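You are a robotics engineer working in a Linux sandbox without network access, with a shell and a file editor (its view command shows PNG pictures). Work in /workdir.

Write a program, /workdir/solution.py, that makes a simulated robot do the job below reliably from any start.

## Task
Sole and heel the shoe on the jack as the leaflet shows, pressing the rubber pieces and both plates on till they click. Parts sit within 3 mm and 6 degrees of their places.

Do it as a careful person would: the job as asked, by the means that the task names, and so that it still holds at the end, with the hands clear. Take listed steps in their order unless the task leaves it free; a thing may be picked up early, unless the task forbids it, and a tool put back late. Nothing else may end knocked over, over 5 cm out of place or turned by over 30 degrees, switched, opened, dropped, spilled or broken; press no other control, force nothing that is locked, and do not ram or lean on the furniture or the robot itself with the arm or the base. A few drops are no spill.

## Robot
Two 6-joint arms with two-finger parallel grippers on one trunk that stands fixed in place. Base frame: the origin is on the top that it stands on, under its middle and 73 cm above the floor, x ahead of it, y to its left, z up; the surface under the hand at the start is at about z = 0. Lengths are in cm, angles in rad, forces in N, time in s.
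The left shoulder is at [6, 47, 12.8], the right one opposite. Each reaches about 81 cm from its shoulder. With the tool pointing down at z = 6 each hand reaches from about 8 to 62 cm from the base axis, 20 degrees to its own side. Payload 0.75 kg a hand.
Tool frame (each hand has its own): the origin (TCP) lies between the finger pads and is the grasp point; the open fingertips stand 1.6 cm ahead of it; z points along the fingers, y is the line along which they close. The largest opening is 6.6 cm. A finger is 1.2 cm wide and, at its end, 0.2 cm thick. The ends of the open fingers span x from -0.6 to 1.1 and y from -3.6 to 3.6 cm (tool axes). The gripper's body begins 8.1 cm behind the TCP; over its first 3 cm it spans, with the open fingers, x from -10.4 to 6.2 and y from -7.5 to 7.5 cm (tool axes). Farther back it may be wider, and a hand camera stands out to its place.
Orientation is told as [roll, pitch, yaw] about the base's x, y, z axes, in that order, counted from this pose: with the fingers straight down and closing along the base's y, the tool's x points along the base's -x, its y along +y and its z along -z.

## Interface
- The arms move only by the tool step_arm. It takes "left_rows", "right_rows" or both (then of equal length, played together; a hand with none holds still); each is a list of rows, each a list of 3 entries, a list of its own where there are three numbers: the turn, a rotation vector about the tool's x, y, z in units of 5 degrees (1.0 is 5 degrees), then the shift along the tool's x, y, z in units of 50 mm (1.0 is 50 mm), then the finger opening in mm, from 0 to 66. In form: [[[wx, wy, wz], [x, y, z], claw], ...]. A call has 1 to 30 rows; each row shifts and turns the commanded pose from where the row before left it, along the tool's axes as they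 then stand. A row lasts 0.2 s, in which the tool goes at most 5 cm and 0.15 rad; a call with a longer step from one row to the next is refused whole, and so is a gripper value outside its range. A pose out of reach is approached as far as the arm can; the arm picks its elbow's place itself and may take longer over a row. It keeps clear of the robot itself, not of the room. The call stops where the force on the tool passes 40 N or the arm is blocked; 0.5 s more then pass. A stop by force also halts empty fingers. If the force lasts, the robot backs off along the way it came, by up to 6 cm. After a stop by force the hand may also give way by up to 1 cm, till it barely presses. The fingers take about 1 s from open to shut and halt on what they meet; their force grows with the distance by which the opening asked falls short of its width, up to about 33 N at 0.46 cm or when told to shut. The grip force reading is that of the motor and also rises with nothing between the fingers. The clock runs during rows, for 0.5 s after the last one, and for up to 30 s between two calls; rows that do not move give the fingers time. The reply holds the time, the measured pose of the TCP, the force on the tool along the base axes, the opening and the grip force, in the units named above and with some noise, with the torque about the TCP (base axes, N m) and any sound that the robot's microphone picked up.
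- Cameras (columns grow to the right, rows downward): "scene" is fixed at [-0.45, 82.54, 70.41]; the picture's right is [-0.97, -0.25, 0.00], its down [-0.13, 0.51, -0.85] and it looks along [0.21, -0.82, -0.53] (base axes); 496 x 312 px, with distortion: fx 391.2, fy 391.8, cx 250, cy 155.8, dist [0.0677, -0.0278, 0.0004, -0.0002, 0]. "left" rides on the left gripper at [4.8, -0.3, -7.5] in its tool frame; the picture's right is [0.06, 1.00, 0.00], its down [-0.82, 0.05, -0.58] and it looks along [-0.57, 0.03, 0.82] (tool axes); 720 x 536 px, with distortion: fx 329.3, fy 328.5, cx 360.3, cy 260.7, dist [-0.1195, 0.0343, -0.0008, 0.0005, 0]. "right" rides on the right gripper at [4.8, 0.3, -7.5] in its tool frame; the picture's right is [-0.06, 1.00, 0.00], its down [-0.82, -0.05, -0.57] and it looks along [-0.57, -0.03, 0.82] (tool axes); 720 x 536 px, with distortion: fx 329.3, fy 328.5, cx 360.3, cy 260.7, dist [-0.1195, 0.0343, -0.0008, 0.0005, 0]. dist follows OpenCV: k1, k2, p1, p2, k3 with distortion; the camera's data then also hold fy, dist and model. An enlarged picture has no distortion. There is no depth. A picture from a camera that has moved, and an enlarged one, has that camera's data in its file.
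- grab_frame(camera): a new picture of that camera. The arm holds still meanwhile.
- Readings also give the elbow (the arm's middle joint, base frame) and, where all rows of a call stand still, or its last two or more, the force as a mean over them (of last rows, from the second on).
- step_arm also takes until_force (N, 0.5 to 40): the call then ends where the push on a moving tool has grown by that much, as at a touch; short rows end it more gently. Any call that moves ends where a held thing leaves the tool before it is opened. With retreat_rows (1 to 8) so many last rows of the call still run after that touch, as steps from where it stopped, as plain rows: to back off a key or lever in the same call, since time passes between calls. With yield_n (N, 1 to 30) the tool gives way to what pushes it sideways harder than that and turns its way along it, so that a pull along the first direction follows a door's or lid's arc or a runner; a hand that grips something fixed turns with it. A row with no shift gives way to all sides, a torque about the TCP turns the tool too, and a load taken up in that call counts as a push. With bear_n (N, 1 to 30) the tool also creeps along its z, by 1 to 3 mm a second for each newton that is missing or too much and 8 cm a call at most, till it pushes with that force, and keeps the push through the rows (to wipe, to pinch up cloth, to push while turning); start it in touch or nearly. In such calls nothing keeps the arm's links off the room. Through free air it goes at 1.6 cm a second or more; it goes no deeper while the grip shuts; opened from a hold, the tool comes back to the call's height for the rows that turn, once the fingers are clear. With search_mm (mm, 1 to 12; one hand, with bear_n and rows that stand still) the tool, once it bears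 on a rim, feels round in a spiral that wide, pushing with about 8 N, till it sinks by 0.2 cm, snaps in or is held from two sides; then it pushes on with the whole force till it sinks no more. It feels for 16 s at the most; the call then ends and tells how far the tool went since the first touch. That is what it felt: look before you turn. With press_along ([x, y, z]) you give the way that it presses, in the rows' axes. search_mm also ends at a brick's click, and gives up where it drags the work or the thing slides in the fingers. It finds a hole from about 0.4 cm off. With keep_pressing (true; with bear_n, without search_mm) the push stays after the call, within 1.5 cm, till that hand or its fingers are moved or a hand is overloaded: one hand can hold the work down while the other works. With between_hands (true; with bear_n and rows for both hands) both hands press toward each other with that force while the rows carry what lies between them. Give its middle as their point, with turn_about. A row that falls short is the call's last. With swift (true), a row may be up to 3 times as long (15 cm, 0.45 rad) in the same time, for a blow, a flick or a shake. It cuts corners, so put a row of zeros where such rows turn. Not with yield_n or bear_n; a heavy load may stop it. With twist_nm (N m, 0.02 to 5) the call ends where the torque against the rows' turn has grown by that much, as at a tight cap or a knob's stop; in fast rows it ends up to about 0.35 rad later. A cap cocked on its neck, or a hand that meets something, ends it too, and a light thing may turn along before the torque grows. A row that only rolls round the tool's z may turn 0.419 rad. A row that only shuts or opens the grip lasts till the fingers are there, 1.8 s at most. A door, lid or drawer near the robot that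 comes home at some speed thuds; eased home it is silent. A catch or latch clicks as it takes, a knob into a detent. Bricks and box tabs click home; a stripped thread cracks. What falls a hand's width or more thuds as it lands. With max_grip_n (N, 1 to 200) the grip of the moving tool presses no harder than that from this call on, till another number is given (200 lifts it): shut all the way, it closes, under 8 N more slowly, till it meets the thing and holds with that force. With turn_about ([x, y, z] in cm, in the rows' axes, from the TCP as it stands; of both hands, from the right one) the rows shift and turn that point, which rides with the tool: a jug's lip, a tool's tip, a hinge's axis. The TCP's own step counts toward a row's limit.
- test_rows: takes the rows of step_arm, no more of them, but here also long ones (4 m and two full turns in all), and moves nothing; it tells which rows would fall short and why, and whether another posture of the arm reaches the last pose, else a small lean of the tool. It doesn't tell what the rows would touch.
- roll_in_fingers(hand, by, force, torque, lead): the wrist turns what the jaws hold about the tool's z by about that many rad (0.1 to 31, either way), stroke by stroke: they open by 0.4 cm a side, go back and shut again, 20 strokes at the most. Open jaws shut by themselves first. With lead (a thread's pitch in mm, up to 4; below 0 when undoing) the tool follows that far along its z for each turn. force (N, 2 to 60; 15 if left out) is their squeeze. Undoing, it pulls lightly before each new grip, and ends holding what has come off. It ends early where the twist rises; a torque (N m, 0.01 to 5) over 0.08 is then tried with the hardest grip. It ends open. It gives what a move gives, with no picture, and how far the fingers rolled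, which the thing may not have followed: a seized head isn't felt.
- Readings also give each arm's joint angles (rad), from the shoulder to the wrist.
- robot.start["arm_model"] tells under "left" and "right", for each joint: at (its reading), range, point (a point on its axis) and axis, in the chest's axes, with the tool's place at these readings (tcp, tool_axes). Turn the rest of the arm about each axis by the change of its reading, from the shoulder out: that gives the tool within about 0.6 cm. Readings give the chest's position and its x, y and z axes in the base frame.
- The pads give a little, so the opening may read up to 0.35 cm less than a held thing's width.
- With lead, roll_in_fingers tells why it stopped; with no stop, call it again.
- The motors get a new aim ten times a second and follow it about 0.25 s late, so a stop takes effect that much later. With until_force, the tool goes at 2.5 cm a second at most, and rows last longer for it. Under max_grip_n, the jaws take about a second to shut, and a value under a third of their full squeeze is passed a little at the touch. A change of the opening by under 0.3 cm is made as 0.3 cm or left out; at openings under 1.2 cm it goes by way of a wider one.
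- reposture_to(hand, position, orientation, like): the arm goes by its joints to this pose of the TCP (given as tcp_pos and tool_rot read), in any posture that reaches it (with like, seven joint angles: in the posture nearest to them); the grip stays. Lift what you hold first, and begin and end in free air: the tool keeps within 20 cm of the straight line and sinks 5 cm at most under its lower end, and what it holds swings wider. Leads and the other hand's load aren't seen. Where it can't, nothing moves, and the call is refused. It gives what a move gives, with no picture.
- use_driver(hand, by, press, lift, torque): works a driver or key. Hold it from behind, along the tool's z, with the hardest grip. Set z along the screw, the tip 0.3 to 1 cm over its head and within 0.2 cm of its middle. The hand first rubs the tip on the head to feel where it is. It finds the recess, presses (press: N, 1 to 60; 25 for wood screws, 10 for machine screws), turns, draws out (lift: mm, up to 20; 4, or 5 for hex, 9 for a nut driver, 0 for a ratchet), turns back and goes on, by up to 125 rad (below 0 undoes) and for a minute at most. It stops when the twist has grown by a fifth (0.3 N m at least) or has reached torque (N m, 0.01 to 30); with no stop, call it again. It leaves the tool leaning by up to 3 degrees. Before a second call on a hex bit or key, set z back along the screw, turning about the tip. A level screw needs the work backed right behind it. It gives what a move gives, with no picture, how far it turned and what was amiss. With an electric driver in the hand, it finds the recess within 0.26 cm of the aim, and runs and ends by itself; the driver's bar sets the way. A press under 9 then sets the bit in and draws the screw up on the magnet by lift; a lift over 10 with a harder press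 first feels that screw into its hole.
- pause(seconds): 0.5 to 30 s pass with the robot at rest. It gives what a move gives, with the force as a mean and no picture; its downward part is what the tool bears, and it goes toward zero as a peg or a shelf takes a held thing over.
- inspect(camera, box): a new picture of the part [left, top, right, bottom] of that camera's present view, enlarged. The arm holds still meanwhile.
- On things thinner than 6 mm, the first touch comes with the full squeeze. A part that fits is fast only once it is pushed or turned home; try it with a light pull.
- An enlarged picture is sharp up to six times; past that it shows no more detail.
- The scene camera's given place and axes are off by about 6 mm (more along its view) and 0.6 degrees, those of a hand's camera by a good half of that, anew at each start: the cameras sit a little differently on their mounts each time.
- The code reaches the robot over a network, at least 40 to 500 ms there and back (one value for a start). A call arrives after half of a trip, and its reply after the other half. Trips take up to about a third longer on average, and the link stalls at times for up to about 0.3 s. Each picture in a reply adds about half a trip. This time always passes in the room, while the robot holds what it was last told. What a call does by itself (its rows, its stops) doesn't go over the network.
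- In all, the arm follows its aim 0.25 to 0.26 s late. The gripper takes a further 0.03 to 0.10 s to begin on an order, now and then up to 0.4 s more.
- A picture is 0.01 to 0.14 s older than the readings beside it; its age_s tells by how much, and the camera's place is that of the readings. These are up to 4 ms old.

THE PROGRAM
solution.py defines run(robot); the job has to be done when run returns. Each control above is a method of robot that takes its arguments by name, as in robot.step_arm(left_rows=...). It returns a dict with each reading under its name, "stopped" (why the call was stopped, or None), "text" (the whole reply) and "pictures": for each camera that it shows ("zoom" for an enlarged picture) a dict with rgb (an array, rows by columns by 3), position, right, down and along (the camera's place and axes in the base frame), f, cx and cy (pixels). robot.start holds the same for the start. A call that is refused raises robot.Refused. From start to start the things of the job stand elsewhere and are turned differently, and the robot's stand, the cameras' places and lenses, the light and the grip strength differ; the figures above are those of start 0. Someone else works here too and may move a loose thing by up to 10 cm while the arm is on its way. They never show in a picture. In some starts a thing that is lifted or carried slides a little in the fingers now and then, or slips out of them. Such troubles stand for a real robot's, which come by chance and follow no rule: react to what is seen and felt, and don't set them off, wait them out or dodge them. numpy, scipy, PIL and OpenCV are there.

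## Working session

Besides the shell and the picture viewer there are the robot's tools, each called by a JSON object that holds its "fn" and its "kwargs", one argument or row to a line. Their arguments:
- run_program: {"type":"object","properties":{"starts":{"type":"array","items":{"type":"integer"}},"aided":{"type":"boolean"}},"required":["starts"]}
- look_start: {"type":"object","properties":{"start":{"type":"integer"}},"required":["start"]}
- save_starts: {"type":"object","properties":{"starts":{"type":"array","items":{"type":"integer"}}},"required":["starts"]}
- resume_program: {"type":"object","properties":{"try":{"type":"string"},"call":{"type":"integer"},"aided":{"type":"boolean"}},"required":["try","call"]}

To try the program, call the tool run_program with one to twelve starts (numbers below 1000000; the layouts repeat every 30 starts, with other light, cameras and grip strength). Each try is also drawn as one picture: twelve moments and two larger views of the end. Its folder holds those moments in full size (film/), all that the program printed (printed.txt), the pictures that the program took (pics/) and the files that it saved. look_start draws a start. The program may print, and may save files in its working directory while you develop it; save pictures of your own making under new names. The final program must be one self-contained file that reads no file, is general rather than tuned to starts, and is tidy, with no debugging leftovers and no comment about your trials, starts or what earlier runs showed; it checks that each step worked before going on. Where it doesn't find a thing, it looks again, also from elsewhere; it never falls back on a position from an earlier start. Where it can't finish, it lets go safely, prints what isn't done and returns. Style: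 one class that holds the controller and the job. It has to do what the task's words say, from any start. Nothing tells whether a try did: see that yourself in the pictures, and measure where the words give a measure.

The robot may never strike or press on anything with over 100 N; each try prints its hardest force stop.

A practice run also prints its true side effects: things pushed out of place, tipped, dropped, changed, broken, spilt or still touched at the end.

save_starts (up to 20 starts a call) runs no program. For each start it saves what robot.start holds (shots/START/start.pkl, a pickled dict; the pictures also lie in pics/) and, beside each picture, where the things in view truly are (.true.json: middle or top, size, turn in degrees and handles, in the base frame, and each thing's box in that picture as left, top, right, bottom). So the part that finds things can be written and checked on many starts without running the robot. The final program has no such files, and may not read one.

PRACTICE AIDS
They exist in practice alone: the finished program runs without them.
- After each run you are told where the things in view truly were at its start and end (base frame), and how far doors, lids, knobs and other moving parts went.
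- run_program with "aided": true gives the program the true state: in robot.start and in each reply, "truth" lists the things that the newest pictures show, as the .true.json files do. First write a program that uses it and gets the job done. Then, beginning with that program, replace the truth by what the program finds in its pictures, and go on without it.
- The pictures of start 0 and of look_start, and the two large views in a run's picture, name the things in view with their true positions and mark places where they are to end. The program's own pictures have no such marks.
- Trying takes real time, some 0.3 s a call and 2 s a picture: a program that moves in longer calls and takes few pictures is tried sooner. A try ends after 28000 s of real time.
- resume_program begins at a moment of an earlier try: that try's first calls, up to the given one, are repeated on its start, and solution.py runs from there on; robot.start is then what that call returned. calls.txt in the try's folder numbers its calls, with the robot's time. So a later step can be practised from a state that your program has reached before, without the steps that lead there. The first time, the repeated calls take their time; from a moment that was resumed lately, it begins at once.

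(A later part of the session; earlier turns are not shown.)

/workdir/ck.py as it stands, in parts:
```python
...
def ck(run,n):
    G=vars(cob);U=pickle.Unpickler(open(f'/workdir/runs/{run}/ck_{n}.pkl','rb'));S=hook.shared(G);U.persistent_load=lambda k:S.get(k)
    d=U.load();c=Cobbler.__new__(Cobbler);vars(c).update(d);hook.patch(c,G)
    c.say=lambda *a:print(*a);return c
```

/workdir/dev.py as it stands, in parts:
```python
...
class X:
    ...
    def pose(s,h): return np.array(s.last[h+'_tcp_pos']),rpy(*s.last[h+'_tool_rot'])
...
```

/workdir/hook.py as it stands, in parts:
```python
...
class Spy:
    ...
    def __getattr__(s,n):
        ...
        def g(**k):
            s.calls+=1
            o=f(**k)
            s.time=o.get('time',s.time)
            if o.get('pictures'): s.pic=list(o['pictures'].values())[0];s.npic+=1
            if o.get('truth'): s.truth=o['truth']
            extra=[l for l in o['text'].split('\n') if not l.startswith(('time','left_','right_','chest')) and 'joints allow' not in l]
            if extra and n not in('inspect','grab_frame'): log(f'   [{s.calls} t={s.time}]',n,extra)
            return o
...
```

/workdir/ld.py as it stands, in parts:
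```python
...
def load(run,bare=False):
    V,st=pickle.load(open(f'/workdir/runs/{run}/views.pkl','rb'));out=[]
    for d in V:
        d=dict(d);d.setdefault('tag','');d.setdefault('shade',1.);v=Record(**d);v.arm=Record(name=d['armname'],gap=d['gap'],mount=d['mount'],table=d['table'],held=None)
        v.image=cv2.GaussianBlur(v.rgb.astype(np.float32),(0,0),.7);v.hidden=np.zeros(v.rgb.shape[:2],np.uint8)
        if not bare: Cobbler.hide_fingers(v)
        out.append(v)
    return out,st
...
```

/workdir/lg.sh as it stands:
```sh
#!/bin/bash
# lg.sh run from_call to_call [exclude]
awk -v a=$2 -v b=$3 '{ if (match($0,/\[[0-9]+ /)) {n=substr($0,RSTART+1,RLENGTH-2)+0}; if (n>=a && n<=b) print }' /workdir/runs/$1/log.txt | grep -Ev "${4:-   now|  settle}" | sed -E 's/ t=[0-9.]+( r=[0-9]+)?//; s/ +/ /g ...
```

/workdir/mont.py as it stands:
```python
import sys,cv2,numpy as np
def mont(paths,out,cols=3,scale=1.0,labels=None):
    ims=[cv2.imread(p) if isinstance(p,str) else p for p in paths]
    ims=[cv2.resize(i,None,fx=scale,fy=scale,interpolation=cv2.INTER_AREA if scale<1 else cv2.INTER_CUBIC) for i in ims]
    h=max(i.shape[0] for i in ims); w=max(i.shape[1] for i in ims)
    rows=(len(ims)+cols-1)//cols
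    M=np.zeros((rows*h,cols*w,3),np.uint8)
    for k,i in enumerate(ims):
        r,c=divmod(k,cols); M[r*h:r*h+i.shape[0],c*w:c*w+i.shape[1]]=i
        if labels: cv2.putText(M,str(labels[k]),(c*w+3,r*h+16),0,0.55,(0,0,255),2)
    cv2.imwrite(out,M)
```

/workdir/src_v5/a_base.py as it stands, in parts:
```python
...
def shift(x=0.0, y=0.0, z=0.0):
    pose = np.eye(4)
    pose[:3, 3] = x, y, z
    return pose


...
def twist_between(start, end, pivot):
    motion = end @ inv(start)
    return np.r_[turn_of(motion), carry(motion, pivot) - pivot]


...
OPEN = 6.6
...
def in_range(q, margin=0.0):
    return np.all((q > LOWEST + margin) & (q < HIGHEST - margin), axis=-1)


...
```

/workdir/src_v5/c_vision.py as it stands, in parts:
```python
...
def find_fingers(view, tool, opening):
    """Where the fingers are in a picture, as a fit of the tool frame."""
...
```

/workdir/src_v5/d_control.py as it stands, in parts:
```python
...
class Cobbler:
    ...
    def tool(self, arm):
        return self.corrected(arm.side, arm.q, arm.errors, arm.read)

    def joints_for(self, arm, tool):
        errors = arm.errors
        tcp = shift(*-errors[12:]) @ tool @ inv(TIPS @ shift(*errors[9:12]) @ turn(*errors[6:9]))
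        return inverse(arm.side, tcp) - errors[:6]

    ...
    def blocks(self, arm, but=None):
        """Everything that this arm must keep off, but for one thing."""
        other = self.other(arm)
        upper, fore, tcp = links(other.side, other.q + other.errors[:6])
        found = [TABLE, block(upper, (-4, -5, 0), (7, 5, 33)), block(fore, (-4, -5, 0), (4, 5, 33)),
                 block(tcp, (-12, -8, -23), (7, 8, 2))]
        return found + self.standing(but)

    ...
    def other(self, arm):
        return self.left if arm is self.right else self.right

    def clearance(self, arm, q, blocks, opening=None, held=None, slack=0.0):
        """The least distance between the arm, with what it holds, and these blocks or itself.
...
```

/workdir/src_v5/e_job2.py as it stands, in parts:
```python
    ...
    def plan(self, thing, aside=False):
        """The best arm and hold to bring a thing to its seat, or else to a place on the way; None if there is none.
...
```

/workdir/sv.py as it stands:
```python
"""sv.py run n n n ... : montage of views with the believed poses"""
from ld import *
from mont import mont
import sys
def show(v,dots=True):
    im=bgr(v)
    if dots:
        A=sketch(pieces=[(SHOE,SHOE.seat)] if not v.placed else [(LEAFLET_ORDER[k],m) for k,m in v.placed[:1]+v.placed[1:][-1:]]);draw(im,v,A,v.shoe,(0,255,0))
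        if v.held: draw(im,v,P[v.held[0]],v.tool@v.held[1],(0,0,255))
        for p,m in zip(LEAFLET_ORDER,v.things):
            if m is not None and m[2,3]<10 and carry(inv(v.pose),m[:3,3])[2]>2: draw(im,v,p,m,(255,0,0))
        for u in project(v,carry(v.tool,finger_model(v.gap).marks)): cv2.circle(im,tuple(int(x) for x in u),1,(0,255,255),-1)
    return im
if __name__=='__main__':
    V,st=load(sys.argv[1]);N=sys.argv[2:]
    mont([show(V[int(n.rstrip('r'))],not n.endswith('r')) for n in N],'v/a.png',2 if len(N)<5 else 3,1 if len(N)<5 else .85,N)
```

{"fn": "run_program", "kwargs": {
  "starts": [65,80,76,72]
}}

```text
start 65: the program ran to its end; ended at 962 s after 571 calls; force stops 0; side effects: none; picture: runs/038_start65/film.png
truly, at the start (base frame, cm): steel shank middle [28.4, 19.2, 0.7], turned -144.0 degrees; cork filler middle [41.6, 33.8, 2.0], turned -91.0 degrees; leather outsole middle [26.8, 43.7, 1.2], turned -39.0 degrees; brown heel lift middle [24.9, -20.4, 2.1], turned -101.0 degrees; tan heel lift middle [34.1, -22.3, 2.1], turned -101.0 degrees; brown heel lift middle [32.3, -31.3, 2.1], turned -101.0 degrees; tan heel lift middle [23.1, -29.4, 2.1], turned -101.0 degrees; rubber heel piece middle [21.3, -38.5, 2.1], turned -101.0 degrees; brass heel plate middle [31.0, -37.7, 1.8], turned -101.0 degrees; steel toe plate middle [30.0, -43.4, 2.0], turned -101.0 degrees; rubber grip pad middle [41.4, 24.6, 1.8], turned -91.0 degrees; lasted shoe middle [27.5, 4.0, 10.3], turned -90.0 degrees; heel parts board middle [27.7, -30.5, 0.9], turned -101.0 degrees; sole parts board middle [35.7, 35.4, 1.8], turned -91.0 degrees; leaflet middle [61.5, -14.6, 13.3], turned -93.0 degrees
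truly, at the end (base frame, cm): steel shank middle [28.4, 19.2, 0.7], turned -144.0 degrees; cork filler middle [27.4, -1.8, 14.8], turned 90.0 degrees; leather outsole middle [27.5, 4.0, 14.4], turned -90.0 degrees; brown heel lift middle [27.5, 12.9, 14.0], turned -90.0 degrees; tan heel lift middle [27.5, 12.9, 15.5], turned -90.0 degrees; brown heel lift middle [27.5, 12.9, 15.0], turned -90.0 degrees; tan heel lift middle [27.5, 12.9, 14.5], turned -90.0 degrees; rubber heel piece middle [27.5, 12.9, 16.1], turned -89.0 degrees; brass heel plate middle [27.5, 14.9, 16.3], turned -89.0 degrees; steel toe plate middle [27.1, -7.0, 15.7], turned -90.0 degrees; rubber grip pad middle [27.5, -1.7, 15.5], turned -90.0 degrees; sole parts board middle [35.7, 35.4, 1.8], turned -91.0 degrees; heel parts board middle [27.7, -30.5, 0.9], turned -101.0 degrees
('failed', [0])

start 80: the program ran to its end; ended at 2715 s after 1774 calls; force stops 1, the hardest at 45 N; side effects: none; picture: runs/038_start80/film.png
truly, at the start (base frame, cm): steel shank middle [26.0, 35.6, 1.1], turned -104.0 degrees; cork filler middle [37.0, 32.5, 2.0], turned -90.0 degrees; leather outsole middle [45.2, 22.0, 1.4], turned -150.0 degrees; brown heel lift middle [19.9, -23.2, 2.1], turned -67.0 degrees; tan heel lift middle [28.5, -19.6, 2.1], turned -67.0 degrees; brown heel lift middle [32.1, -28.1, 2.1], turned -67.0 degrees; tan heel lift middle [23.4, -31.7, 2.1], turned -67.0 degrees; rubber heel piece middle [27.0, -40.2, 2.1], turned -67.0 degrees; brass heel plate middle [34.6, -34.1, 1.8], turned -67.0 degrees; steel toe plate middle [36.9, -39.4, 2.0], turned -67.0 degrees; rubber grip pad middle [37.0, 23.2, 2.2], turned -90.0 degrees; lasted shoe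 middle [27.5, 4.0, 10.3], turned -90.0 degrees; heel parts board middle [27.8, -30.0, 0.9], turned -67.0 degrees; leaflet middle [59.2, -15.4, 13.3], turned -83.0 degrees; sole parts board middle [31.0, 34.0, 1.8], turned -90.0 degrees
truly, at the end (base frame, cm): steel shank middle [27.9, 5.9, 13.9], turned -90.0 degrees; cork filler middle [27.4, -1.8, 14.8], turned 91.0 degrees; leather outsole middle [27.4, 4.1, 14.4], turned -90.0 degrees; brown heel lift middle [27.5, 13.0, 14.0], turned -90.0 degrees; tan heel lift middle [27.5, 13.0, 14.5], turned -90.0 degrees; brown heel lift middle [27.5, 13.0, 15.0], turned -90.0 degrees; tan heel lift middle [27.5, 13.0, 15.5], turned -90.0 degrees; rubber heel piece middle [27.5, 13.0, 16.1], turned -90.0 degrees; brass heel plate middle [27.5, 15.0, 16.3], turned -90.0 degrees; steel toe plate middle [35.7, -34.1, 1.7], turned -70.0 degrees; rubber grip pad middle [27.4, -1.5, 15.5], turned -90.0 degrees; sole parts board middle [31.4, 33.9, 1.8], turned -90.0 degrees; heel parts board middle [26.5, -26.6, 0.9], turned -65.0 degrees
('failed', [10])

start 76: the program ran to its end; ended at 567 s after 315 calls; force stops 0; side effects: none; picture: runs/038_start76/film.png
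truly, at the start (base frame, cm): steel shank middle [37.6, 55.7, 0.3], turned -22.0 degrees; cork filler middle [32.0, 37.5, 2.0], turned -90.0 degrees; leather outsole middle [36.3, 26.0, 1.5], turned 158.0 degrees; brown heel lift middle [14.2, -13.9, 2.1], turned -96.0 degrees; tan heel lift middle [23.6, -14.8, 2.1], turned -96.0 degrees; brown heel lift middle [22.6, -24.0, 2.1], turned -96.0 degrees; tan heel lift middle [13.3, -23.1, 2.1], turned -96.0 degrees; rubber heel piece middle [12.4, -32.2, 2.1], turned -96.0 degrees; brass heel plate middle [22.0, -30.5, 1.8], turned -96.0 degrees; steel toe plate middle [21.5, -36.3, 2.0], turned -96.0 degrees; lasted shoe middle [22.5, 9.0, 10.3], turned -90.0 degrees; sole parts board middle [26.0, 39.0, 1.8], turned -90.0 degrees; heel parts board middle [17.9, -23.7, 0.9], turned -96.0 degrees; leaflet middle [53.0, -9.6, 13.3], turned -86.0 degrees
truly, at the end (base frame, cm): steel shank middle [22.9, 10.9, 13.9], turned -90.0 degrees; cork filler middle [22.4, 3.1, 14.8], turned -90.0 degrees; leather outsole middle [22.5, 9.0, 14.4], turned -90.0 degrees; brown heel lift middle [14.2, -13.9, 2.1], turned -96.0 degrees; tan heel lift middle [23.6, -14.8, 2.1], turned -96.0 degrees; brown heel lift middle [22.5, 17.9, 14.0], turned -90.0 degrees; tan heel lift middle [13.3, -23.1, 2.1], turned -96.0 degrees; rubber heel piece middle [12.4, -32.2, 2.1], turned -96.0 degrees; brass heel plate middle [22.0, -30.5, 1.8], turned -96.0 degrees; steel toe plate middle [22.1, -2.0, 15.7], turned -90.0 degrees; rubber grip pad middle [22.4, 3.4, 15.5], turned -91.0 degrees; sole parts board middle [26.0, 39.0, 1.8], turned -90.0 degrees; heel parts board middle [17.9, -23.7, 0.9], turned -96.0 degrees; lasted shoe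 middle [22.5, 9.0, 10.3], turned -90.0 degrees
('failed', [4])

start 72: the program ran to its end; ended at 979 s after 605 calls; force stops 0; side effects: none; picture: runs/038_start72/film.png
truly, at the start (base frame, cm): steel shank middle [19.3, 18.4, 0.3], turned -2.0 degrees; cork filler middle [35.7, 33.9, 2.0], turned -87.0 degrees; leather outsole middle [34.1, 50.6, 1.1], turned -2.0 degrees; brown heel lift middle [22.8, -18.2, 2.1], turned -98.0 degrees; tan heel lift middle [32.1, -19.5, 2.1], turned -98.0 degrees; brown heel lift middle [30.7, -28.6, 2.1], turned -98.0 degrees; tan heel lift middle [21.4, -27.3, 2.1], turned -98.0 degrees; rubber heel piece middle [20.1, -36.4, 2.1], turned -98.0 degrees; brass heel plate middle [29.8, -35.1, 1.8], turned -98.0 degrees; steel toe plate middle [29.0, -40.8, 2.0], turned -98.0 degrees; rubber grip pad middle [36.3, 24.7, 1.8], turned -87.0 degrees; lasted shoe middle [27.5, 4.0, 10.3], turned -90.0 degrees; heel parts board middle [26.1, -28.1, 0.9], turned -98.0 degrees; sole parts board middle [29.6, 35.0, 1.8], turned -87.0 degrees; leaflet middle [60.6, -22.6, 13.3], turned -88.0 degrees
truly, at the end (base frame, cm): steel shank middle [27.9, 5.9, 13.9], turned -90.0 degrees; cork filler middle [27.4, -1.8, 14.8], turned -90.0 degrees; leather outsole middle [27.5, 4.0, 14.4], turned -90.0 degrees; brown heel lift middle [27.5, 12.9, 14.0], turned -90.0 degrees; tan heel lift middle [27.5, 12.9, 15.5], turned -90.0 degrees; brown heel lift middle [27.4, 12.9, 15.0], turned -90.0 degrees; tan heel lift middle [27.5, 12.9, 14.5], turned -90.0 degrees; rubber heel piece middle [27.5, 12.9, 16.1], turned -90.0 degrees; brass heel plate middle [27.5, 15.0, 16.3], turned -89.0 degrees;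 steel toe plate middle [27.2, -7.0, 15.7], turned -90.0 degrees; rubber grip pad middle [27.5, -1.6, 15.5], turned -91.0 degrees; sole parts board middle [29.6, 35.0, 1.8], turned -87.0 degrees; heel parts board middle [26.1, -28.1, 0.9], turned -98.0 degrees
finished
```

```bash
cd /workdir; cat > o2.sh <<'EOF'
#!/bin/bash
# o2.sh RUN from to [include-regex] [width]
./lg.sh $1 $2 $3 "route|  settle|  lower|take comm" | grep -E "${4:-.}" | sed -E 's/array//; s/entry [0-9.]+ //; s/(\.[0-9]{2})[0-9]+/\1/g; s/\[ /[/g; s/ \]/]/g' | cut -c1-${5:-135}
EOF
chmod +x o2.sh; grep -n CHECKPOINT runs/038_start65/log.txt | head -3; ./o2.sh 038_start65 38 90 | head -50; echo; ./o2.sh 038_start76 0 400 "CHECK|HALT|plan|nudge"
```

```text
50:[42 t=85 r=138] CHECKPOINT 42 steel shank
132:[99 t=290 r=424] CHECKPOINT 99 fail
134:[103 t=295 r=429] CHECKPOINT 103 cork filler
[42] assign leather outsole .92 [26.74 43.69 1.55] 7
[42] assign rubber grip pad .97 [41.20 24.37 1.64] 2
[42] assign cork filler .95 [41.61 33.69 1.78] 3
[42] assign brass heel plate .91 [30.92 -37.76 1.45] 5
[42] assign tan heel lift .90 [22.94 -29.43 1.57] 2
[42] assign tan heel lift .85 [33.98 -22.37 1.50] 4
[42] assign brown heel lift .84 [24.67 -20.48 1.66] 2
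[42] assign steel toe plate .76 [30. -43.45 .84] 0
[42] assign rubber heel piece .73 [21.18 -38.48 1.67] 2
[42] assign steel shank .67 [28.96 19.33 2.65] 94
[42] board .85 [27.53 -30.60 -.09]
[42] board .80 [35.43 35.38 -.23]
[42] posts [np.float64(.12), np.float64(.12)]
[42] posts [np.float64(.47), np.float64(.14)]
[42] CHECKPOINT 42 steel shank
[42] plan steel shank left cost 2.04 tilt 21 [.79 -.20 .43] w .30 ('via', ([20.71, 27.92, .80]), False)
[45] examine 16 steel shank merit .47 sup .67 seen .66 [32.28 21.96 2.08] slant 13.7
[47] examine 17 steel shank merit .42 sup .64 seen .61 [33.18 22.74 3.66] slant 18.8
[49] examine 18 steel shank merit .44 sup .63 seen .71 [33.66 22.17 2.27] slant 1.4
[49] HALT the steel shank has moved
[53] plan steel shank left cost .73 tilt 7 [.13 -. .07] w 1.40 
[55] examine 19 steel shank merit .41 sup .53 seen 1.00 [31.06 22.21 1.97] slant 18.5
[57] examine 20 steel shank merit .43 sup .55 seen 1.00 [30.79 21.86 1.98] slant 15.9
[57] HALT the steel shank is not where it was
[63] assign steel shank .67 [28.96 19.33 2.65] 94
[63] plan steel shank left cost 2.08 tilt 21 [.79 -.20 .43] w .30 ('via', ([20.71, 27.92, .80]), False)
[65] examine 22 steel shank merit .46 sup .66 seen .66 [31.72 21.99 1.60] slant 14.2
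[67] examine 23 steel shank merit .41 sup .62 seen .62 [32.80 22.69 3.35] slant 19.0
[67] plan steel shank left cost .77 tilt 7 [.13 -. .07] w 1.40 
[69] examine 24 steel shank merit .40 sup .51 seen 1.00 [30.72 22.21 1.80] slant 27.5
[71] examine 25 steel shank merit .55 sup .56 seen 1.00 [29.26 19.67 1.59] slant 95.3
[73] examine 26 steel shank merit .61 sup .78 seen .57 [27.49 18.38 1.49] slant 90.2
[73] HALT the steel shank has moved
[77] plan steel shank left cost 2.64 tilt 48 [-.80 -.00 -.11] w .30 ('via', ([21. , 28.26, 4.42]), False)
[80] examine 27 steel shank merit .47 sup .68 seen .79 [28.84 16.32 1.53] slant 12.2
[82] examine 28 steel shank merit .41 sup .52 seen .87 [27.33 15.25 .37] slant 17.5
[84] examine 29 steel shank merit .42 sup .60 seen .69 [28.28 15.74 1.18] slant 15.1
[84] HALT the steel shank has moved
[88] plan steel shank left cost 2.43 tilt 28 [2.36 -. .95] w 1.40 ('via', ([41. , 16. , .19]), False)
[90] examine 30 steel shank merit .42 sup .73 seen .53 [28.35 15.65 1.05] slant 13.5

[43] CHECKPOINT 43 steel shank
[43] plan steel shank left cost .65 tilt 0 [.01 -. -.02] w 1.40 
[83] CHECKPOINT 83 cork filler
[83] plan cork filler left cost .55 tilt 0 [. -. .1] w 4.79 
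[121] CHECKPOINT 121 leather outsole
[121] plan leather outsole left cost .04 tilt 0 [-3.63 .28 -1.18] w 5.60 
[152] CHECKPOINT 152 brown heel lift
[152] plan brown heel lift right cost 1.22 tilt 41 [.09 . .43] w 6.16 
[191] CHECKPOINT 191 tan heel lift
[191] plan tan heel lift left cost .76 tilt 34 [.87 . .38] w 6.16 
[192] HALT the tan heel lift is not where it was
[196] plan tan heel lift left cost .68 tilt 28 [.85 . .33] w 6.16 
[197] HALT the tan heel lift is not where it was
[201] plan tan heel lift left cost .63 tilt 28 [.85 . .33] w 6.16 
[202] HALT the tan heel lift is not where it was
[206] plan tan heel lift left cost .65 tilt 28 [.85 . .33] w 6.16 
[207] HALT the tan heel lift is not where it was
[211] plan tan heel lift left cost .62 tilt 28 [.85 . .33] w 6.16 
[212] HALT the tan heel lift is not where it was
 plan = self.approach(thing, aside)
 self.say("HALT", why)
[212] CHECKPOINT 212 fail
[214] CHECKPOINT 214 rubber grip pad
[216] HALT the rubber grip pad is not where it was
[220] plan rubber grip pad left cost .07 tilt 0 [-.13 . .1] w 5.38 
[265] CHECKPOINT 265 steel toe plate
[265] plan steel toe plate right cost .57 tilt 7 [. -.10 .16] w 2.71 
[312] CHECKPOINT 312 end
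```

```bash
cd /workdir; ./o2.sh 038_start76 191 197; python sv.py 038_start65 16 17 19 25 26 27
```

```text
[191] seat 45 brown heel lift sup .92 merit .68 colour .87
[191] shoe 45 sup .00 seen .00 [. . -. . -. .00]
[191] lies [-.00 .00 -.00 .04 -.07 .] astray .10
[191] CHECKPOINT 191 tan heel lift
[191] plan tan heel lift left cost .76 tilt 34 [.87 . .38] w 6.16 
[192] HALT the tan heel lift is not where it was
[196] assign tan heel lift .92 [22.75 -14.39 1.45] 1
[196] assign tan heel lift .74 [12.42 -22.77 1.41] 2
[196] plan tan heel lift left cost .68 tilt 28 [.85 . .33] w 6.16 
[197] HALT the tan heel lift is not where it was
```

View /workdir/v/a.png

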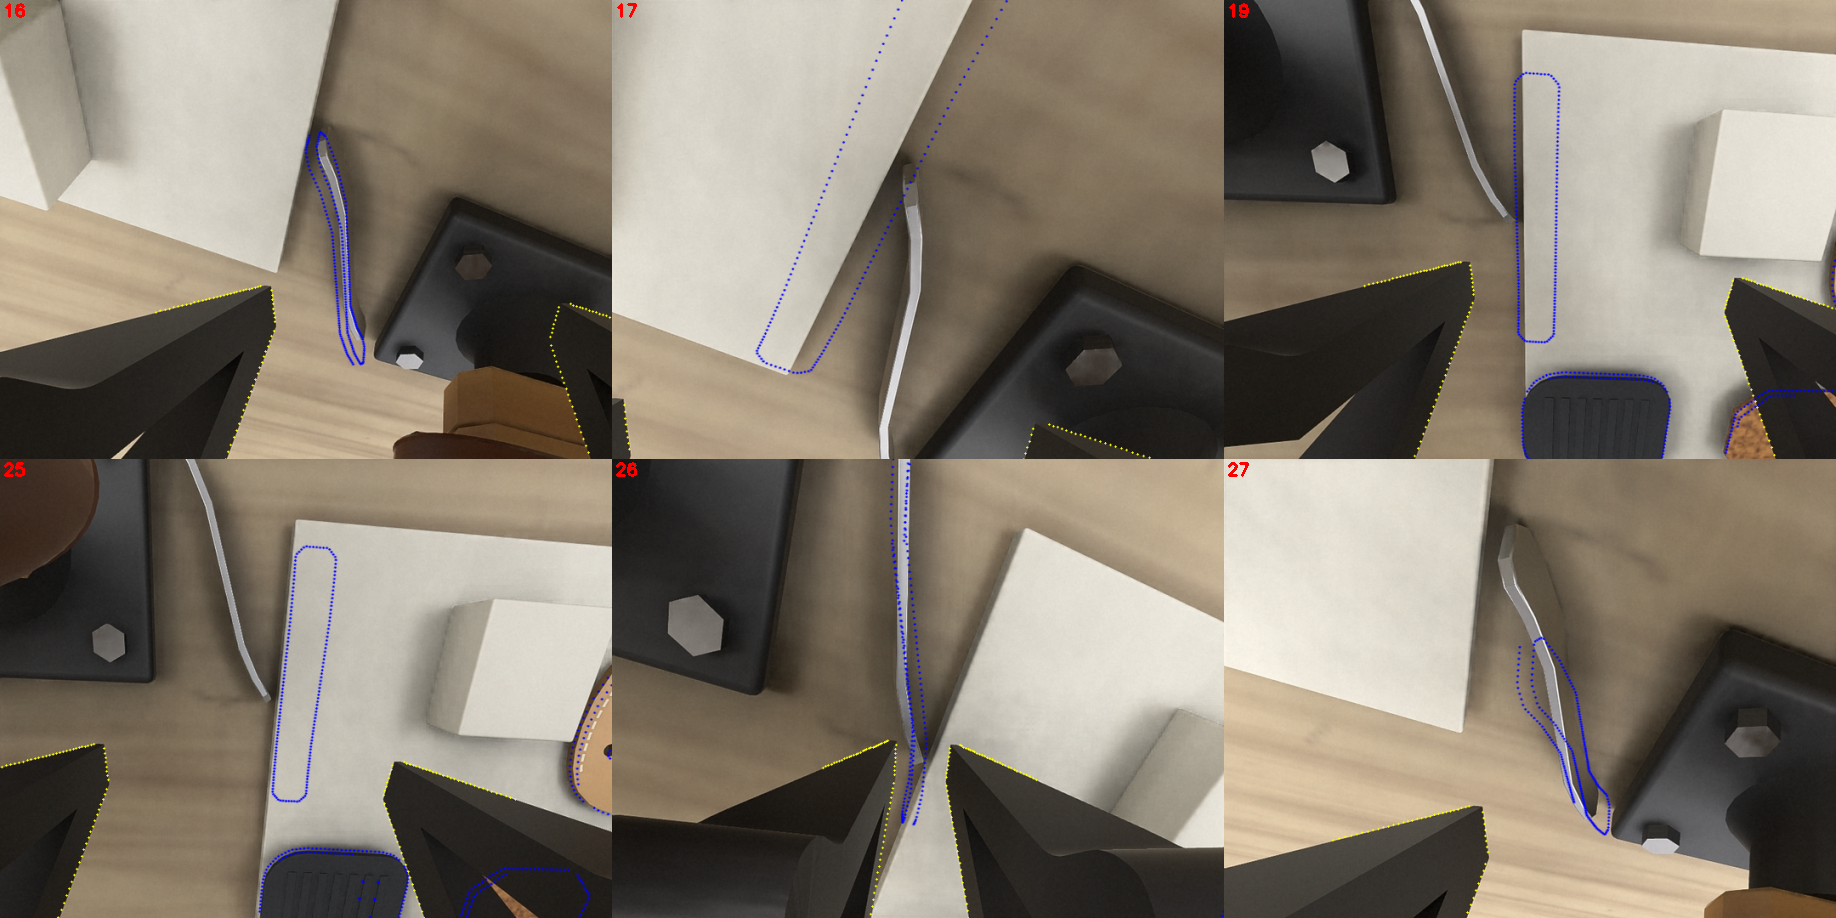

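```bash
cd /workdir; cat ck.py; cat > t.py <<'EOF'
from ck import *
c=ck('038_start76',191);t=c.things[4];p=c.plan(t);arm=p.arm;before=t.pose@p.tool
print(t.pose[:3,3],p.cost,[a.q for a in c.arms])
o=c.other(arm);o.q=np.r_[0,-.45,1.6,0,1.85,o.q[5]]
B=c.blocks(arm)
for s,b in ((0,0),(2.2,5),(-2.2,5),(2.2,8),(0,3),(0,4),(0,5),(0,8)):
    q=c.joints_for(arm,before@shift(0,s,-b));print(s,b,q,in_range(q),c.clearance(arm,q,B,OPEN),np.argmin([c.clearance(arm,q,[x],OPEN) for x in B]),len(B))
EOF
python t.py; ./o2.sh 038_start80 0 1800 "CHECK|HALT|plan|nudge|stop|heard" 110 | head -90
```

```text
"""load a checkpoint offline"""
import pickle,numpy as np,cob,hook
from cob import *
def ck(run,n):
    G=vars(cob);U=pickle.Unpickler(open(f'/workdir/runs/{run}/ck_{n}.pkl','rb'));S=hook.shared(G);U.persistent_load=lambda k:S.get(k)
    d=U.load();c=Cobbler.__new__(Cobbler);vars(c).update(d);hook.patch(c,G)
    c.say=lambda *a:print(*a);return c
[ 22.732 -14.445   1.488] 0.7575677512901083 [array([-0.003, -0.469,  1.606,  0.   ,  1.848,  2.597]), array([ 1.302,  0.878,  0.445,  0.154,  1.1  , -0.344])]
0 0 [ 1.24   0.804  1.057  0.337  0.749 -0.622] True 0.21767857142856162 65 83
2.2 5 [ 1.181  0.701  1.1    0.354  0.823 -0.67 ] True 0.4168873017502268 24 83
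-2.2 5 [ 1.257  0.628  1.231  0.326  0.745 -0.599] True -1.2209851798079272 24 83
2.2 8 [ 1.167  0.624  1.151  0.354  0.852 -0.676] True -0.3017013683621602 23 83
0 3 [ 1.227  0.717  1.13   0.34   0.765 -0.632] True 0.031049825202466463 24 83
0 4 [ 1.223  0.689  1.151  0.341  0.773 -0.635] True -0.48429456965246165 24 83
0 5 [ 1.218  0.662  1.17   0.341  0.782 -0.637] True -0.9996389645074137 24 83
0 8 [ 1.205  0.585  1.219  0.341  0.813 -0.642] True -1.6776072447645778 24 83
[41] CHECKPOINT 41 steel shank
[44] plan steel shank left cost 1.21 tilt 7 [1.00 -. .37] w 1.40 
[94] CHECKPOINT 94 cork filler
[94] plan cork filler left cost .67 tilt 14 [.26 -. .21] w 4.79 
[142] CHECKPOINT 142 leather outsole
[142] plan leather outsole left cost 1.06 tilt 21 [-3.09 .33 -.81] w 5.87 
[177] CHECKPOINT 177 brown heel lift
[177] plan brown heel lift right cost .74 tilt 34 [.10 . .38] w 6.16 
[218] CHECKPOINT 218 tan heel lift
[218] plan tan heel lift right cost .77 tilt 34 [.10 . .38] w 6.16 
[226] HALT the fingers came down on the tan heel lift
[230] plan tan heel lift right cost .88 tilt 34 [.10 . .38] w 6.16 
[286] plan tan heel lift left cost .05 tilt 0 [.49 . .1] w 6.16 
[320] CHECKPOINT 320 brown heel lift
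[320] plan brown heel lift right cost .77 tilt 34 [.10 . .38] w 6.16 
[455] HALT the brown heel lift did not go onto its pins
[463] plan brown heel lift right cost .90 tilt 34 [.10 . .38] w 6.16 
[537] plan brown heel lift left cost .05 tilt 0 [.49 . .1] w 6.16 
[584] CHECKPOINT 584 tan heel lift
[584] plan tan heel lift right cost .81 tilt 34 [.10 . .38] w 6.16 
[725] HALT the tan heel lift did not go onto its pins
[733] plan tan heel lift right cost .92 tilt 34 [.10 . .38] w 6.16 
[865] HALT the tan heel lift did not go onto its pins
[873] plan tan heel lift right cost .98 tilt 41 [.09 . .43] w 6.16 
[916] CHECKPOINT 916 rubber heel piece
[916] plan rubber heel piece right cost .85 tilt 34 [.10 . .43] w 6.16 
[1076] HALT the rubber heel piece did not go onto its pins
[1084] plan rubber heel piece right cost .94 tilt 34 [.10 . .43] w 6.16 
[1257] HALT the rubber heel piece did not go onto its pins
[1265] plan rubber heel piece right cost .98 tilt 41 [.09 . .48] w 6.16 
 [1345] step_arm ['heard: snap']
[1347] CHECKPOINT 1347 brass heel plate
[1347] plan brass heel plate right cost 1.53 tilt 0 [. -. .1] w 2.63 ('via', ([17. , -12. , .4]), False)
[1365] plan brass heel plate right cost 1.59 tilt 0 [. -. .1] w 2.63 ('via', ([13. , -16. , .4]), False)
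[1369] plan brass heel plate left cost .84 tilt 0 [. -. .1] w 2.63 
 [1422] step_arm ['heard: snap']
[1424] CHECKPOINT 1424 rubber grip pad
[1424] plan rubber grip pad left cost .94 tilt 21 [-.90 -. .27] w 5.38 
[1428] plan rubber grip pad left cost .21 tilt 14 [.13 -. .21] w 5.38 
 [1478] step_arm ['heard: snap']
[1480] CHECKPOINT 1480 steel toe plate
[1480] plan steel toe plate right cost .59 tilt 0 [. -.25 .1] w 2.71 
[1652] HALT the steel toe plate did not go onto its pins
[1660] plan steel toe plate right cost .69 tilt 0 [. -.25 .1] w 2.71 
 [1670] step_arm ['stops so far: 1, the hardest at 45 N', 'stopped in row 6 (right hand): the force on the too
 [1671] step_arm ['stops so far: 1, the hardest at 45 N']
 [1672] step_arm ['stops so far: 1, the hardest at 45 N']
 [1674] reposture_to ['stops so far: 1, the hardest at 45 N']
 [1675] step_arm ['stops so far: 1, the hardest at 45 N']
 [1676] step_arm ['stops so far: 1, the hardest at 45 N']
 [1677] step_arm ['stops so far: 1, the hardest at 45 N']
 [1678] step_arm ['stops so far: 1, the hardest at 45 N']
 [1679] step_arm ['stops so far: 1, the hardest at 45 N']
 [1680] step_arm ['stops so far: 1, the hardest at 45 N']
[1681] HALT the steel toe plate cannot be made out in the fingers
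 [1682] step_arm ['stops so far: 1, the hardest at 45 N']
 [1683] step_arm ['stops so far: 1, the hardest at 45 N']
 [1684] reposture_to ['stops so far: 1, the hardest at 45 N']
 [1685] step_arm ['stops so far: 1, the hardest at 45 N']
 [1686] step_arm ['stops so far: 1, the hardest at 45 N']
 [1687] step_arm ['stops so far: 1, the hardest at 45 N']
 [1688] step_arm ['stops so far: 1, the hardest at 45 N']
 [1689] step_arm ['stops so far: 1, the hardest at 45 N']
 [1690] step_arm ['stops so far: 1, the hardest at 45 N']
[1690] plan steel toe plate right cost .89 tilt 0 [. -.25 .1] w 2.71 
 [1691] step_arm ['stops so far: 1, the hardest at 45 N']
 [1693] step_arm ['stops so far: 1, the hardest at 45 N']
 [1695] step_arm ['stops so far: 1, the hardest at 45 N']
 [1697] step_arm ['stops so far: 1, the hardest at 45 N']
 [1698] step_arm ['stops so far: 1, the hardest at 45 N']
 [1699] step_arm ['stops so far: 1, the hardest at 45 N']
 [1700] step_arm ['stops so far: 1, the hardest at 45 N']
 [1702] step_arm ['stops so far: 1, the hardest at 45 N']
 [1703] step_arm ['stops so far: 1, the hardest at 45 N']
 [1704] step_arm ['stops so far: 1, the hardest at 45 N']
 [1705] step_arm ['stops so far: 1, the hardest at 45 N']
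 [1706] step_arm ['stops so far: 1, the hardest at 45 N']
[1707] HALT the steel toe plate cannot be made out in the fingers
 [1708] step_arm ['stops so far: 1, the hardest at 45 N']
 [1709] step_arm ['stops so far: 1, the hardest at 45 N']
 [1710] step_arm ['stops so far: 1, the hardest at 45 N']
 [1711] step_arm ['stops so far: 1, the hardest at 45 N']
 [1712] step_arm ['stops so far: 1, the hardest at 45 N']
 [1713] step_arm ['stops so far: 1, the hardest at 45 N']
 [1714] step_arm ['stops so far: 1, the hardest at 45 N']
 [1715] step_arm ['stops so far: 1, the hardest at 45 N']
[1715] plan steel toe plate right cost 1.08 tilt 14 [. .00 .21] w 2.71 
 [1716] step_arm ['stops so far: 1, the hardest at 45 N']
 [1718] step_arm ['stops so far: 1, the hardest at 45 N']
 [1720] step_arm ['stops so far: 1, the hardest at 45 N']
```

```bash
cd /workdir; sed -i "s/('time','left_','right_','chest')/('time','left_','right_','chest','stops so far')/" hook.py; sed -i 's/route|  settle|  lower|take comm/route|  settle|  lower|take comm|stops so far: [^,]*, the hardest at [0-9]* N.\]/' o2.sh; grep -E "calibrate" runs/038_start80/log.txt | cut -c1-120; ./o2.sh 038_start80 320 400 | head -42
```

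```text
[6 t=13 r=13] calibrate [0.001 0.002 0.    0.005 0.001 0.014]
[8 t=18 r=17] calibrate [0.003 0.005 0.002 0.003 0.025 0.017]
[10 t=21 r=22] calibrate [0.005 0.007 0.003 0.014 0.037 0.03 ]
[12 t=26 r=27] calibrate [0.005 0.021 0.003 0.045 0.081 0.094]
[14 t=30 r=32] calibrate [0.005 0.023 0.003 0.074 0.068 0.073]
[17 t=41 r=43] calibrate [0.005 0.022 0.003 0.071 0.067 0.077]
[19 t=45 r=48] calibrate [0.006 0.022 0.003 0.071 0.068 0.079]
[21 t=49 r=54] calibrate [0.006 0.022 0.003 0.071 0.069 0.08 ]
[24 t=59 r=65] calibrate [0.006 0.021 0.003 0.07  0.072 0.086]
[320] seat 65 tan heel lift sup .85 merit .78 colour .85
[320] shoe 65 sup .00 seen .00 [. -. . -. -. .]
[320] lies [.00 -.00 .00 .00 -.04 .] astray .06
[320] CHECKPOINT 320 brown heel lift
[320] plan brown heel lift right cost .77 tilt 34 [.10 . .38] w 6.16 
[323] examine 66 brown heel lift merit .83 sup .87 seen 1.00 [32.01 -27.58 1.52] slant .9
[325] examine 67 brown heel lift merit .87 sup .91 seen .91 [31.97 -27.46 1.46] slant .8
[327] examine 68 brown heel lift merit .78 sup .83 seen 1.00 [31.99 -27.44 1.51] slant .8
[337] at part ground .76 [-.00 .01 -.00 -.38 -.26 -.16] [-11.1 -6.2 9.4]
[339] gripped 6.14 6.16 [.00 .00 -.00 -.07 -.06 .01] [-8.3 -2.7 2.]
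[342] hold 69 sup .82 seen .90 [.04 -.00 -.09 .82 .22 .53] None
[342] shoe 69 sup .82 seen .88 [.00 -.00 .00 .12 -.03 -.01]
[342] pins sup .80 seen 1.00 [-.00 .00 -.00 -.04 .00 .00]
[345] hold 70 sup .87 seen .90 [-.00 . .04 .11 .00 .06] None
[345] shoe 70 sup .00 seen .00 [-. . . . . -.]
[350] hold 71 sup .89 seen .90 [-.00 . -. .00 -.00 .00] None
[350] thread [. .] miss 1.0 oh -.20 [-.11 .12 1.47 -.11 .12 1.45] [3.8 8.8 .7]
[354] hold 72 sup .89 seen .90 [. .00 .00 -.00 .00 .00] None
[354] shoe 72 sup .00 seen .00 [-. . . . . -.]
[357] hold 73 sup .90 seen .90 [.00 -.00 -. .01 .00 -.00] None
[357] thread [.05 -.06] miss .3 oh -.19 [-.05 .09 1.51 -.05 .08 1.46] [3.7 10.1 9.4]
[361] hold 74 sup .89 seen .90 [-.00 .00 -. . -.00 .00] None
[361] shoe 74 sup .00 seen .00 [-. . . . . -.]
[369] hold 75 sup .88 seen .90 [.00 -.01 .00 .01 .00 -.00] None
[369] thread [.12 -.14] miss 1.2 oh -.17 [-.15 -.13 1.61 -.15 -.13 1.60] [5.3 10.8 13.4]
[373] hold 76 sup .89 seen .90 [-.02 -.03 .06 .26 -.00 .17] None
[373] shoe 76 sup .00 seen .00 [-. . . . . -.]
[375] hold 77 sup .88 seen .90 [-.00 . -.00 -.00 -.00 .00] None
[375] shoe 77 sup .00 seen .00 [-. . . . . -.]
[383] hold 78 sup .86 seen .91 [-.00 -.00 -.00 .01 -.00 -.00] None
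[383] thread [.22 -.1] miss 1.1 oh -.09 [.22 -.17 1.61 .22 -.16 1.6] [-2.2 -3.2 7.2]
[387] hold 79 sup .87 seen .90 [-. .00 .00 -.01 -.00 -.00] None
[387] shoe 79 sup .00 seen .00 [-. . . . . -.]
[389] hold 80 sup .85 seen .91 [-.00 -.00 -.00 .01 -. .00] None
[389] thread [.13 -.03] miss .8 oh -.10 [-.10 .07 1.44 -.10 .08 1.39] [3.7 11. 7.9]
[393] hold 81 sup .85 seen .91 [.00 .00 .00 -.00 .00 -.] None
[393] shoe 81 sup .00 seen .00 [-. . . . . -.]
[399] hold 82 sup .87 seen .91 [.00 -.00 -.00 .00 .00 -.00] None
[399] thread [.20 -.09] miss .7 oh -.09 [-.02 -.09 1.66 -.02 -.08 1.61] [2.7 4.7 9.3]
```

```bash
cd /workdir; python sv.py 038_start80 68 69 71 78; python - <<'EOF'
import sys;sys.path.insert(0,'/workdir')
from ld import *
for run in ('038_start80','038_start72','038_start76','038_start65','037_start90','037_start78'):
    V,st=load(run)
    for a in st['arms']:
        v0=[v for v in V if v.armname==a['name']][0]
        print(run,a['name'],twist_between(v0.mount,a['mount'],a['mount'][:3,3]),a['errors'])
EOF
```

```text
038_start80 left [-0.007 -0.004 -0.004 -0.24  -0.077 -0.27 ] [-0.007  0.008 -0.012  0.028 -0.029  0.065  0.005 -0.    -0.001 -0.044 -0.033  0.007 -0.    -0.067  0.01 ]
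038_start80 right [ 0.016 -0.001  0.032  0.304  0.445  0.107] [ 0.001 -0.012  0.001 -0.056  0.007 -0.029 -0.001 -0.005 -0.     0.148 -0.164 -0.299  0.     0.067  0.072]
038_start72 left [-0.007  0.     0.002 -0.73   0.046 -0.079] [-0.01  -0.005 -0.     0.05  -0.015 -0.068  0.005 -0.003  0.002 -0.159 -0.103  0.198 -0.001  0.107 -0.071]
038_start72 right [ 0.002  0.003  0.012  0.303  0.033 -0.266] [-0.021 -0.013  0.006  0.049 -0.007 -0.023 -0.004  0.    -0.    -0.055 -0.012 -0.026  0.001 -0.107 -0.007]
038_start76 left [-0.004  0.    -0.008  0.138  0.003 -0.328] [-0.001  0.004  0.004 -0.026  0.045  0.032  0.002  0.    -0.001 -0.058  0.004 -0.018 -0.003 -0.018  0.009]
038_start76 right [ 0.008  0.002 -0.001 -0.739 -0.007  0.293] [-0.021  0.005  0.007  0.064  0.028  0.019 -0.002 -0.002  0.    -0.038 -0.052 -0.074  0.003  0.018  0.066]
038_start65 left [-0.007 -0.008 -0.005  0.098 -0.305 -0.287] [ 0.014  0.001  0.007 -0.019 -0.014 -0.035  0.002 -0.005  0.001 -0.034 -0.02  -0.032  0.001 -0.02   0.052]
038_start65 right [ 0.003 -0.001  0.005  0.412  0.015 -0.759] [ 0.028  0.005 -0.003 -0.072  0.008 -0.012 -0.002 -0.    -0.    -0.055  0.034 -0.018 -0.001  0.02  -0.028]
037_start90 left [-0.003 -0.002  0.     0.066 -0.244 -0.   ] [-0.006 -0.012  0.015 -0.003  0.002  0.035  0.003 -0.002 -0.001 -0.042  0.017 -0.012 -0.002  0.048 -0.004]
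037_start90 right [-0.007 -0.005 -0.    -0.405 -0.209  0.282] [-0.024 -0.003 -0.001  0.07   0.006 -0.004 -0.004  0.002 -0.    -0.072  0.009  0.029  0.002 -0.048  0.012]
037_start78 left [-0.009 -0.001 -0.004  0.344  0.146 -0.36 ] [-0.018 -0.004  0.003  0.033  0.024 -0.038  0.002 -0.001  0.001 -0.039 -0.006 -0.082  0.004 -0.051  0.054]
037_start78 right [ 0.003 -0.004  0.001 -0.207  0.072  0.638] [ 0.03  -0.002  0.001 -0.068 -0.006 -0.023 -0.002  0.    -0.001 -0.071  0.029  0.01  -0.004  0.051 -0.049]
```

View /workdir/v/a.png

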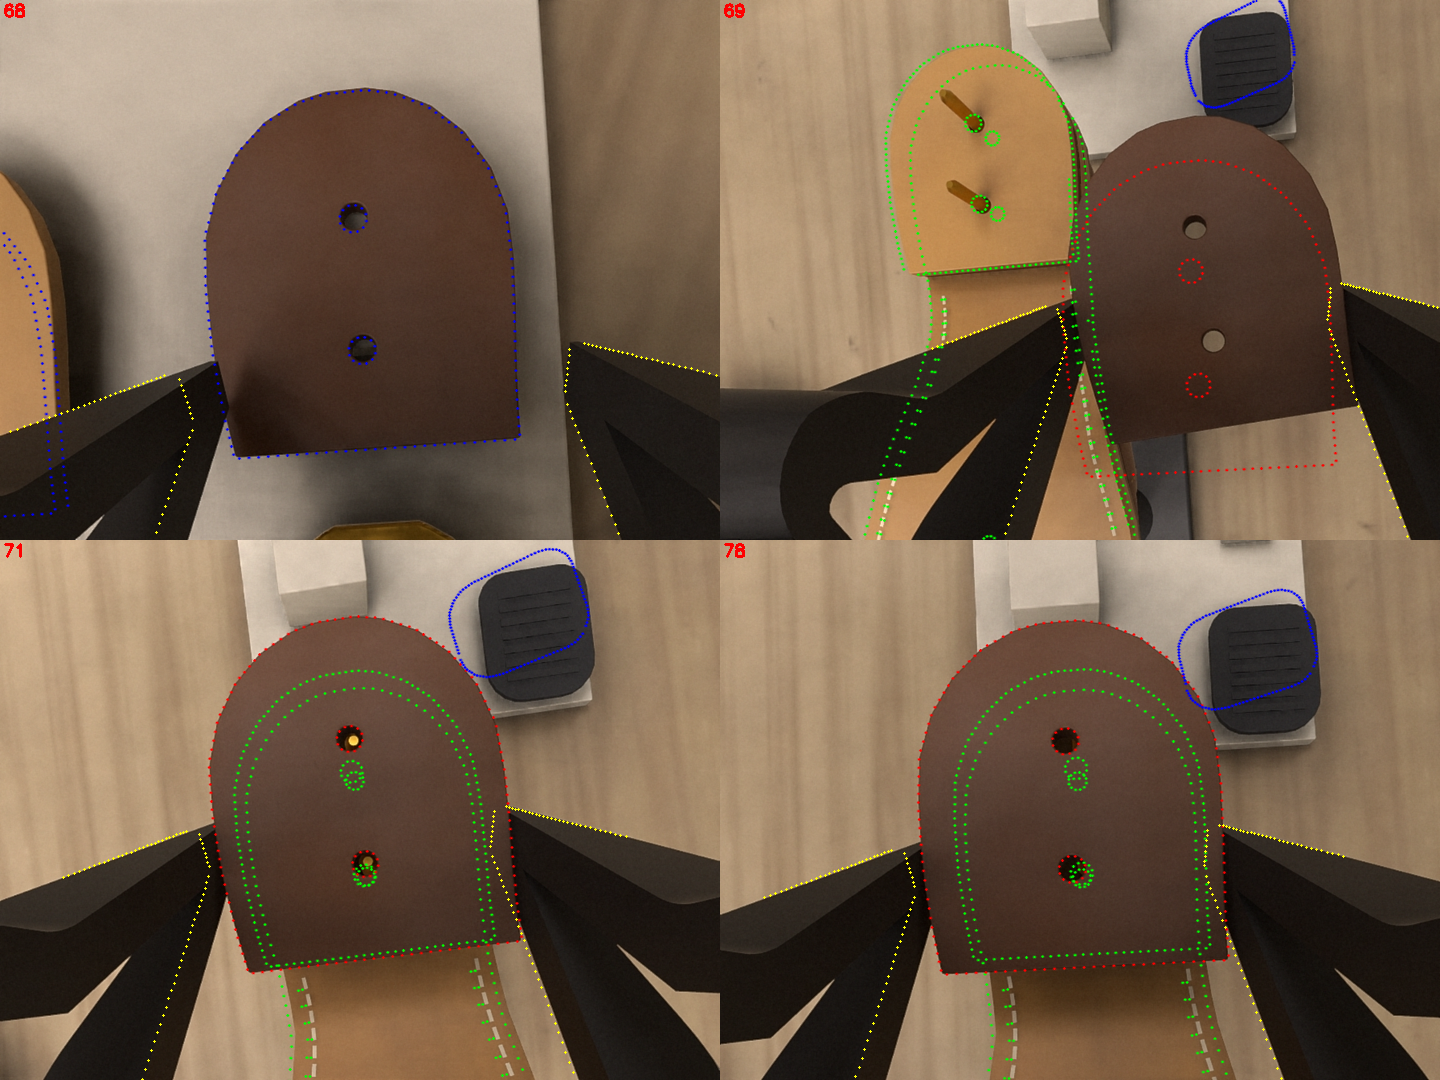

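```bash
cd /workdir; cat > t.py <<'EOF'
from ld import *
import sys
for run in sys.argv[1:]:
    V,st=load(run,True)
    for a in st['arms']:
        W=[v for v in V[:12] if v.armname==a['name'] and v.table is None and v.shade<1][:5];m0=W[0].mount;out=[]
        for v in W:
            v.pose=v.tool@m0;r=find_fingers(v,v.tool,v.gap);m=inv(r.pose)@v.pose
            d=twist_between(a['mount'],m,m[:3,3]);out.append('%.2f:%.3f/%.2f'%(r.support,norm(d[:3]),norm(d[3:])))
        print(run[4:],a['name'][0],' '.join(out))
EOF
python t.py 038_start80 038_start72 038_start76 038_start65 037_start90 037_start78 036_start37 036_start60 035_start30 035_start48
```

```text
start80 l 0.98:0.000/0.00 0.96:0.001/0.01 0.99:0.000/0.00 0.98:0.001/0.00 0.96:0.002/0.02
start80 r 0.79:0.008/0.08 0.79:0.009/0.09 0.79:0.008/0.08 0.68:0.016/0.16 0.78:0.008/0.08
start72 l 0.69:0.000/0.00 0.66:0.012/0.31 0.75:0.002/0.06 0.97:0.007/0.55 0.93:0.007/0.55
start72 r 0.97:0.002/0.02 0.99:0.001/0.02 0.99:0.001/0.01 0.99:0.002/0.02 0.99:0.001/0.02
start76 l 0.98:0.000/0.00 0.94:0.001/0.01 0.99:0.001/0.01 0.97:0.002/0.02 0.99:0.002/0.02
start76 r 0.74:0.006/0.37 0.98:0.001/0.01 0.95:0.001/0.01 0.91:0.002/0.01 0.83:0.001/0.01
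start65 l 0.98:0.000/0.00 0.98:0.001/0.01 0.99:0.001/0.01 0.96:0.000/0.00 0.96:0.001/0.01
start65 r 0.94:0.001/0.01 0.99:0.001/0.01 0.97:0.001/0.02 0.97:0.003/0.04 0.97:0.002/0.02
start90 l 0.97:0.000/0.00 1.00:0.001/0.01 1.00:0.001/0.01 0.92:0.001/0.01 0.93:0.001/0.02
start90 r 0.99:0.001/0.01 0.99:0.001/0.01 0.96:0.001/0.01 1.00:0.001/0.01 1.00:0.001/0.01
start78 l 0.98:0.000/0.00 0.98:0.001/0.01 0.99:0.000/0.00 0.99:0.001/0.01 0.96:0.001/0.01
start78 r 0.99:0.001/0.01 1.00:0.001/0.01 0.98:0.001/0.01 0.97:0.001/0.01 0.97:0.001/0.01
start37 l 0.96:0.000/0.00 0.97:0.001/0.01 0.99:0.001/0.01 0.99:0.001/0.01 0.94:0.001/0.01
start37 r 0.97:0.001/0.01 1.00:0.000/0.00 0.95:0.001/0.01 1.00:0.001/0.01 0.99:0.001/0.01
start60 l 0.99:0.000/0.00 0.99:0.001/0.01 1.00:0.000/0.01 0.95:0.001/0.01 0.95:0.001/0.01
start60 r 1.00:0.001/0.01 1.00:0.001/0.01 0.96:0.001/0.00 1.00:0.001/0.01 1.00:0.001/0.01
start30 l 0.98:0.000/0.00 0.97:0.002/0.03 0.99:0.001/0.01 0.94:0.004/0.03
start30 r 0.98:0.001/0.01 1.00:0.000/0.00 0.97:0.001/0.01 1.00:0.000/0.00 1.00:0.000/0.00
start48 l 1.00:0.000/0.00 0.96:0.001/0.01 1.00:0.000/0.00 1.00:0.000/0.00 0.94:0.000/0.00
start48 r 0.99:0.000/0.00 1.00:0.000/0.00 0.96:0.000/0.00 0.98:0.001/0.01 0.99:0.001/0.01
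```

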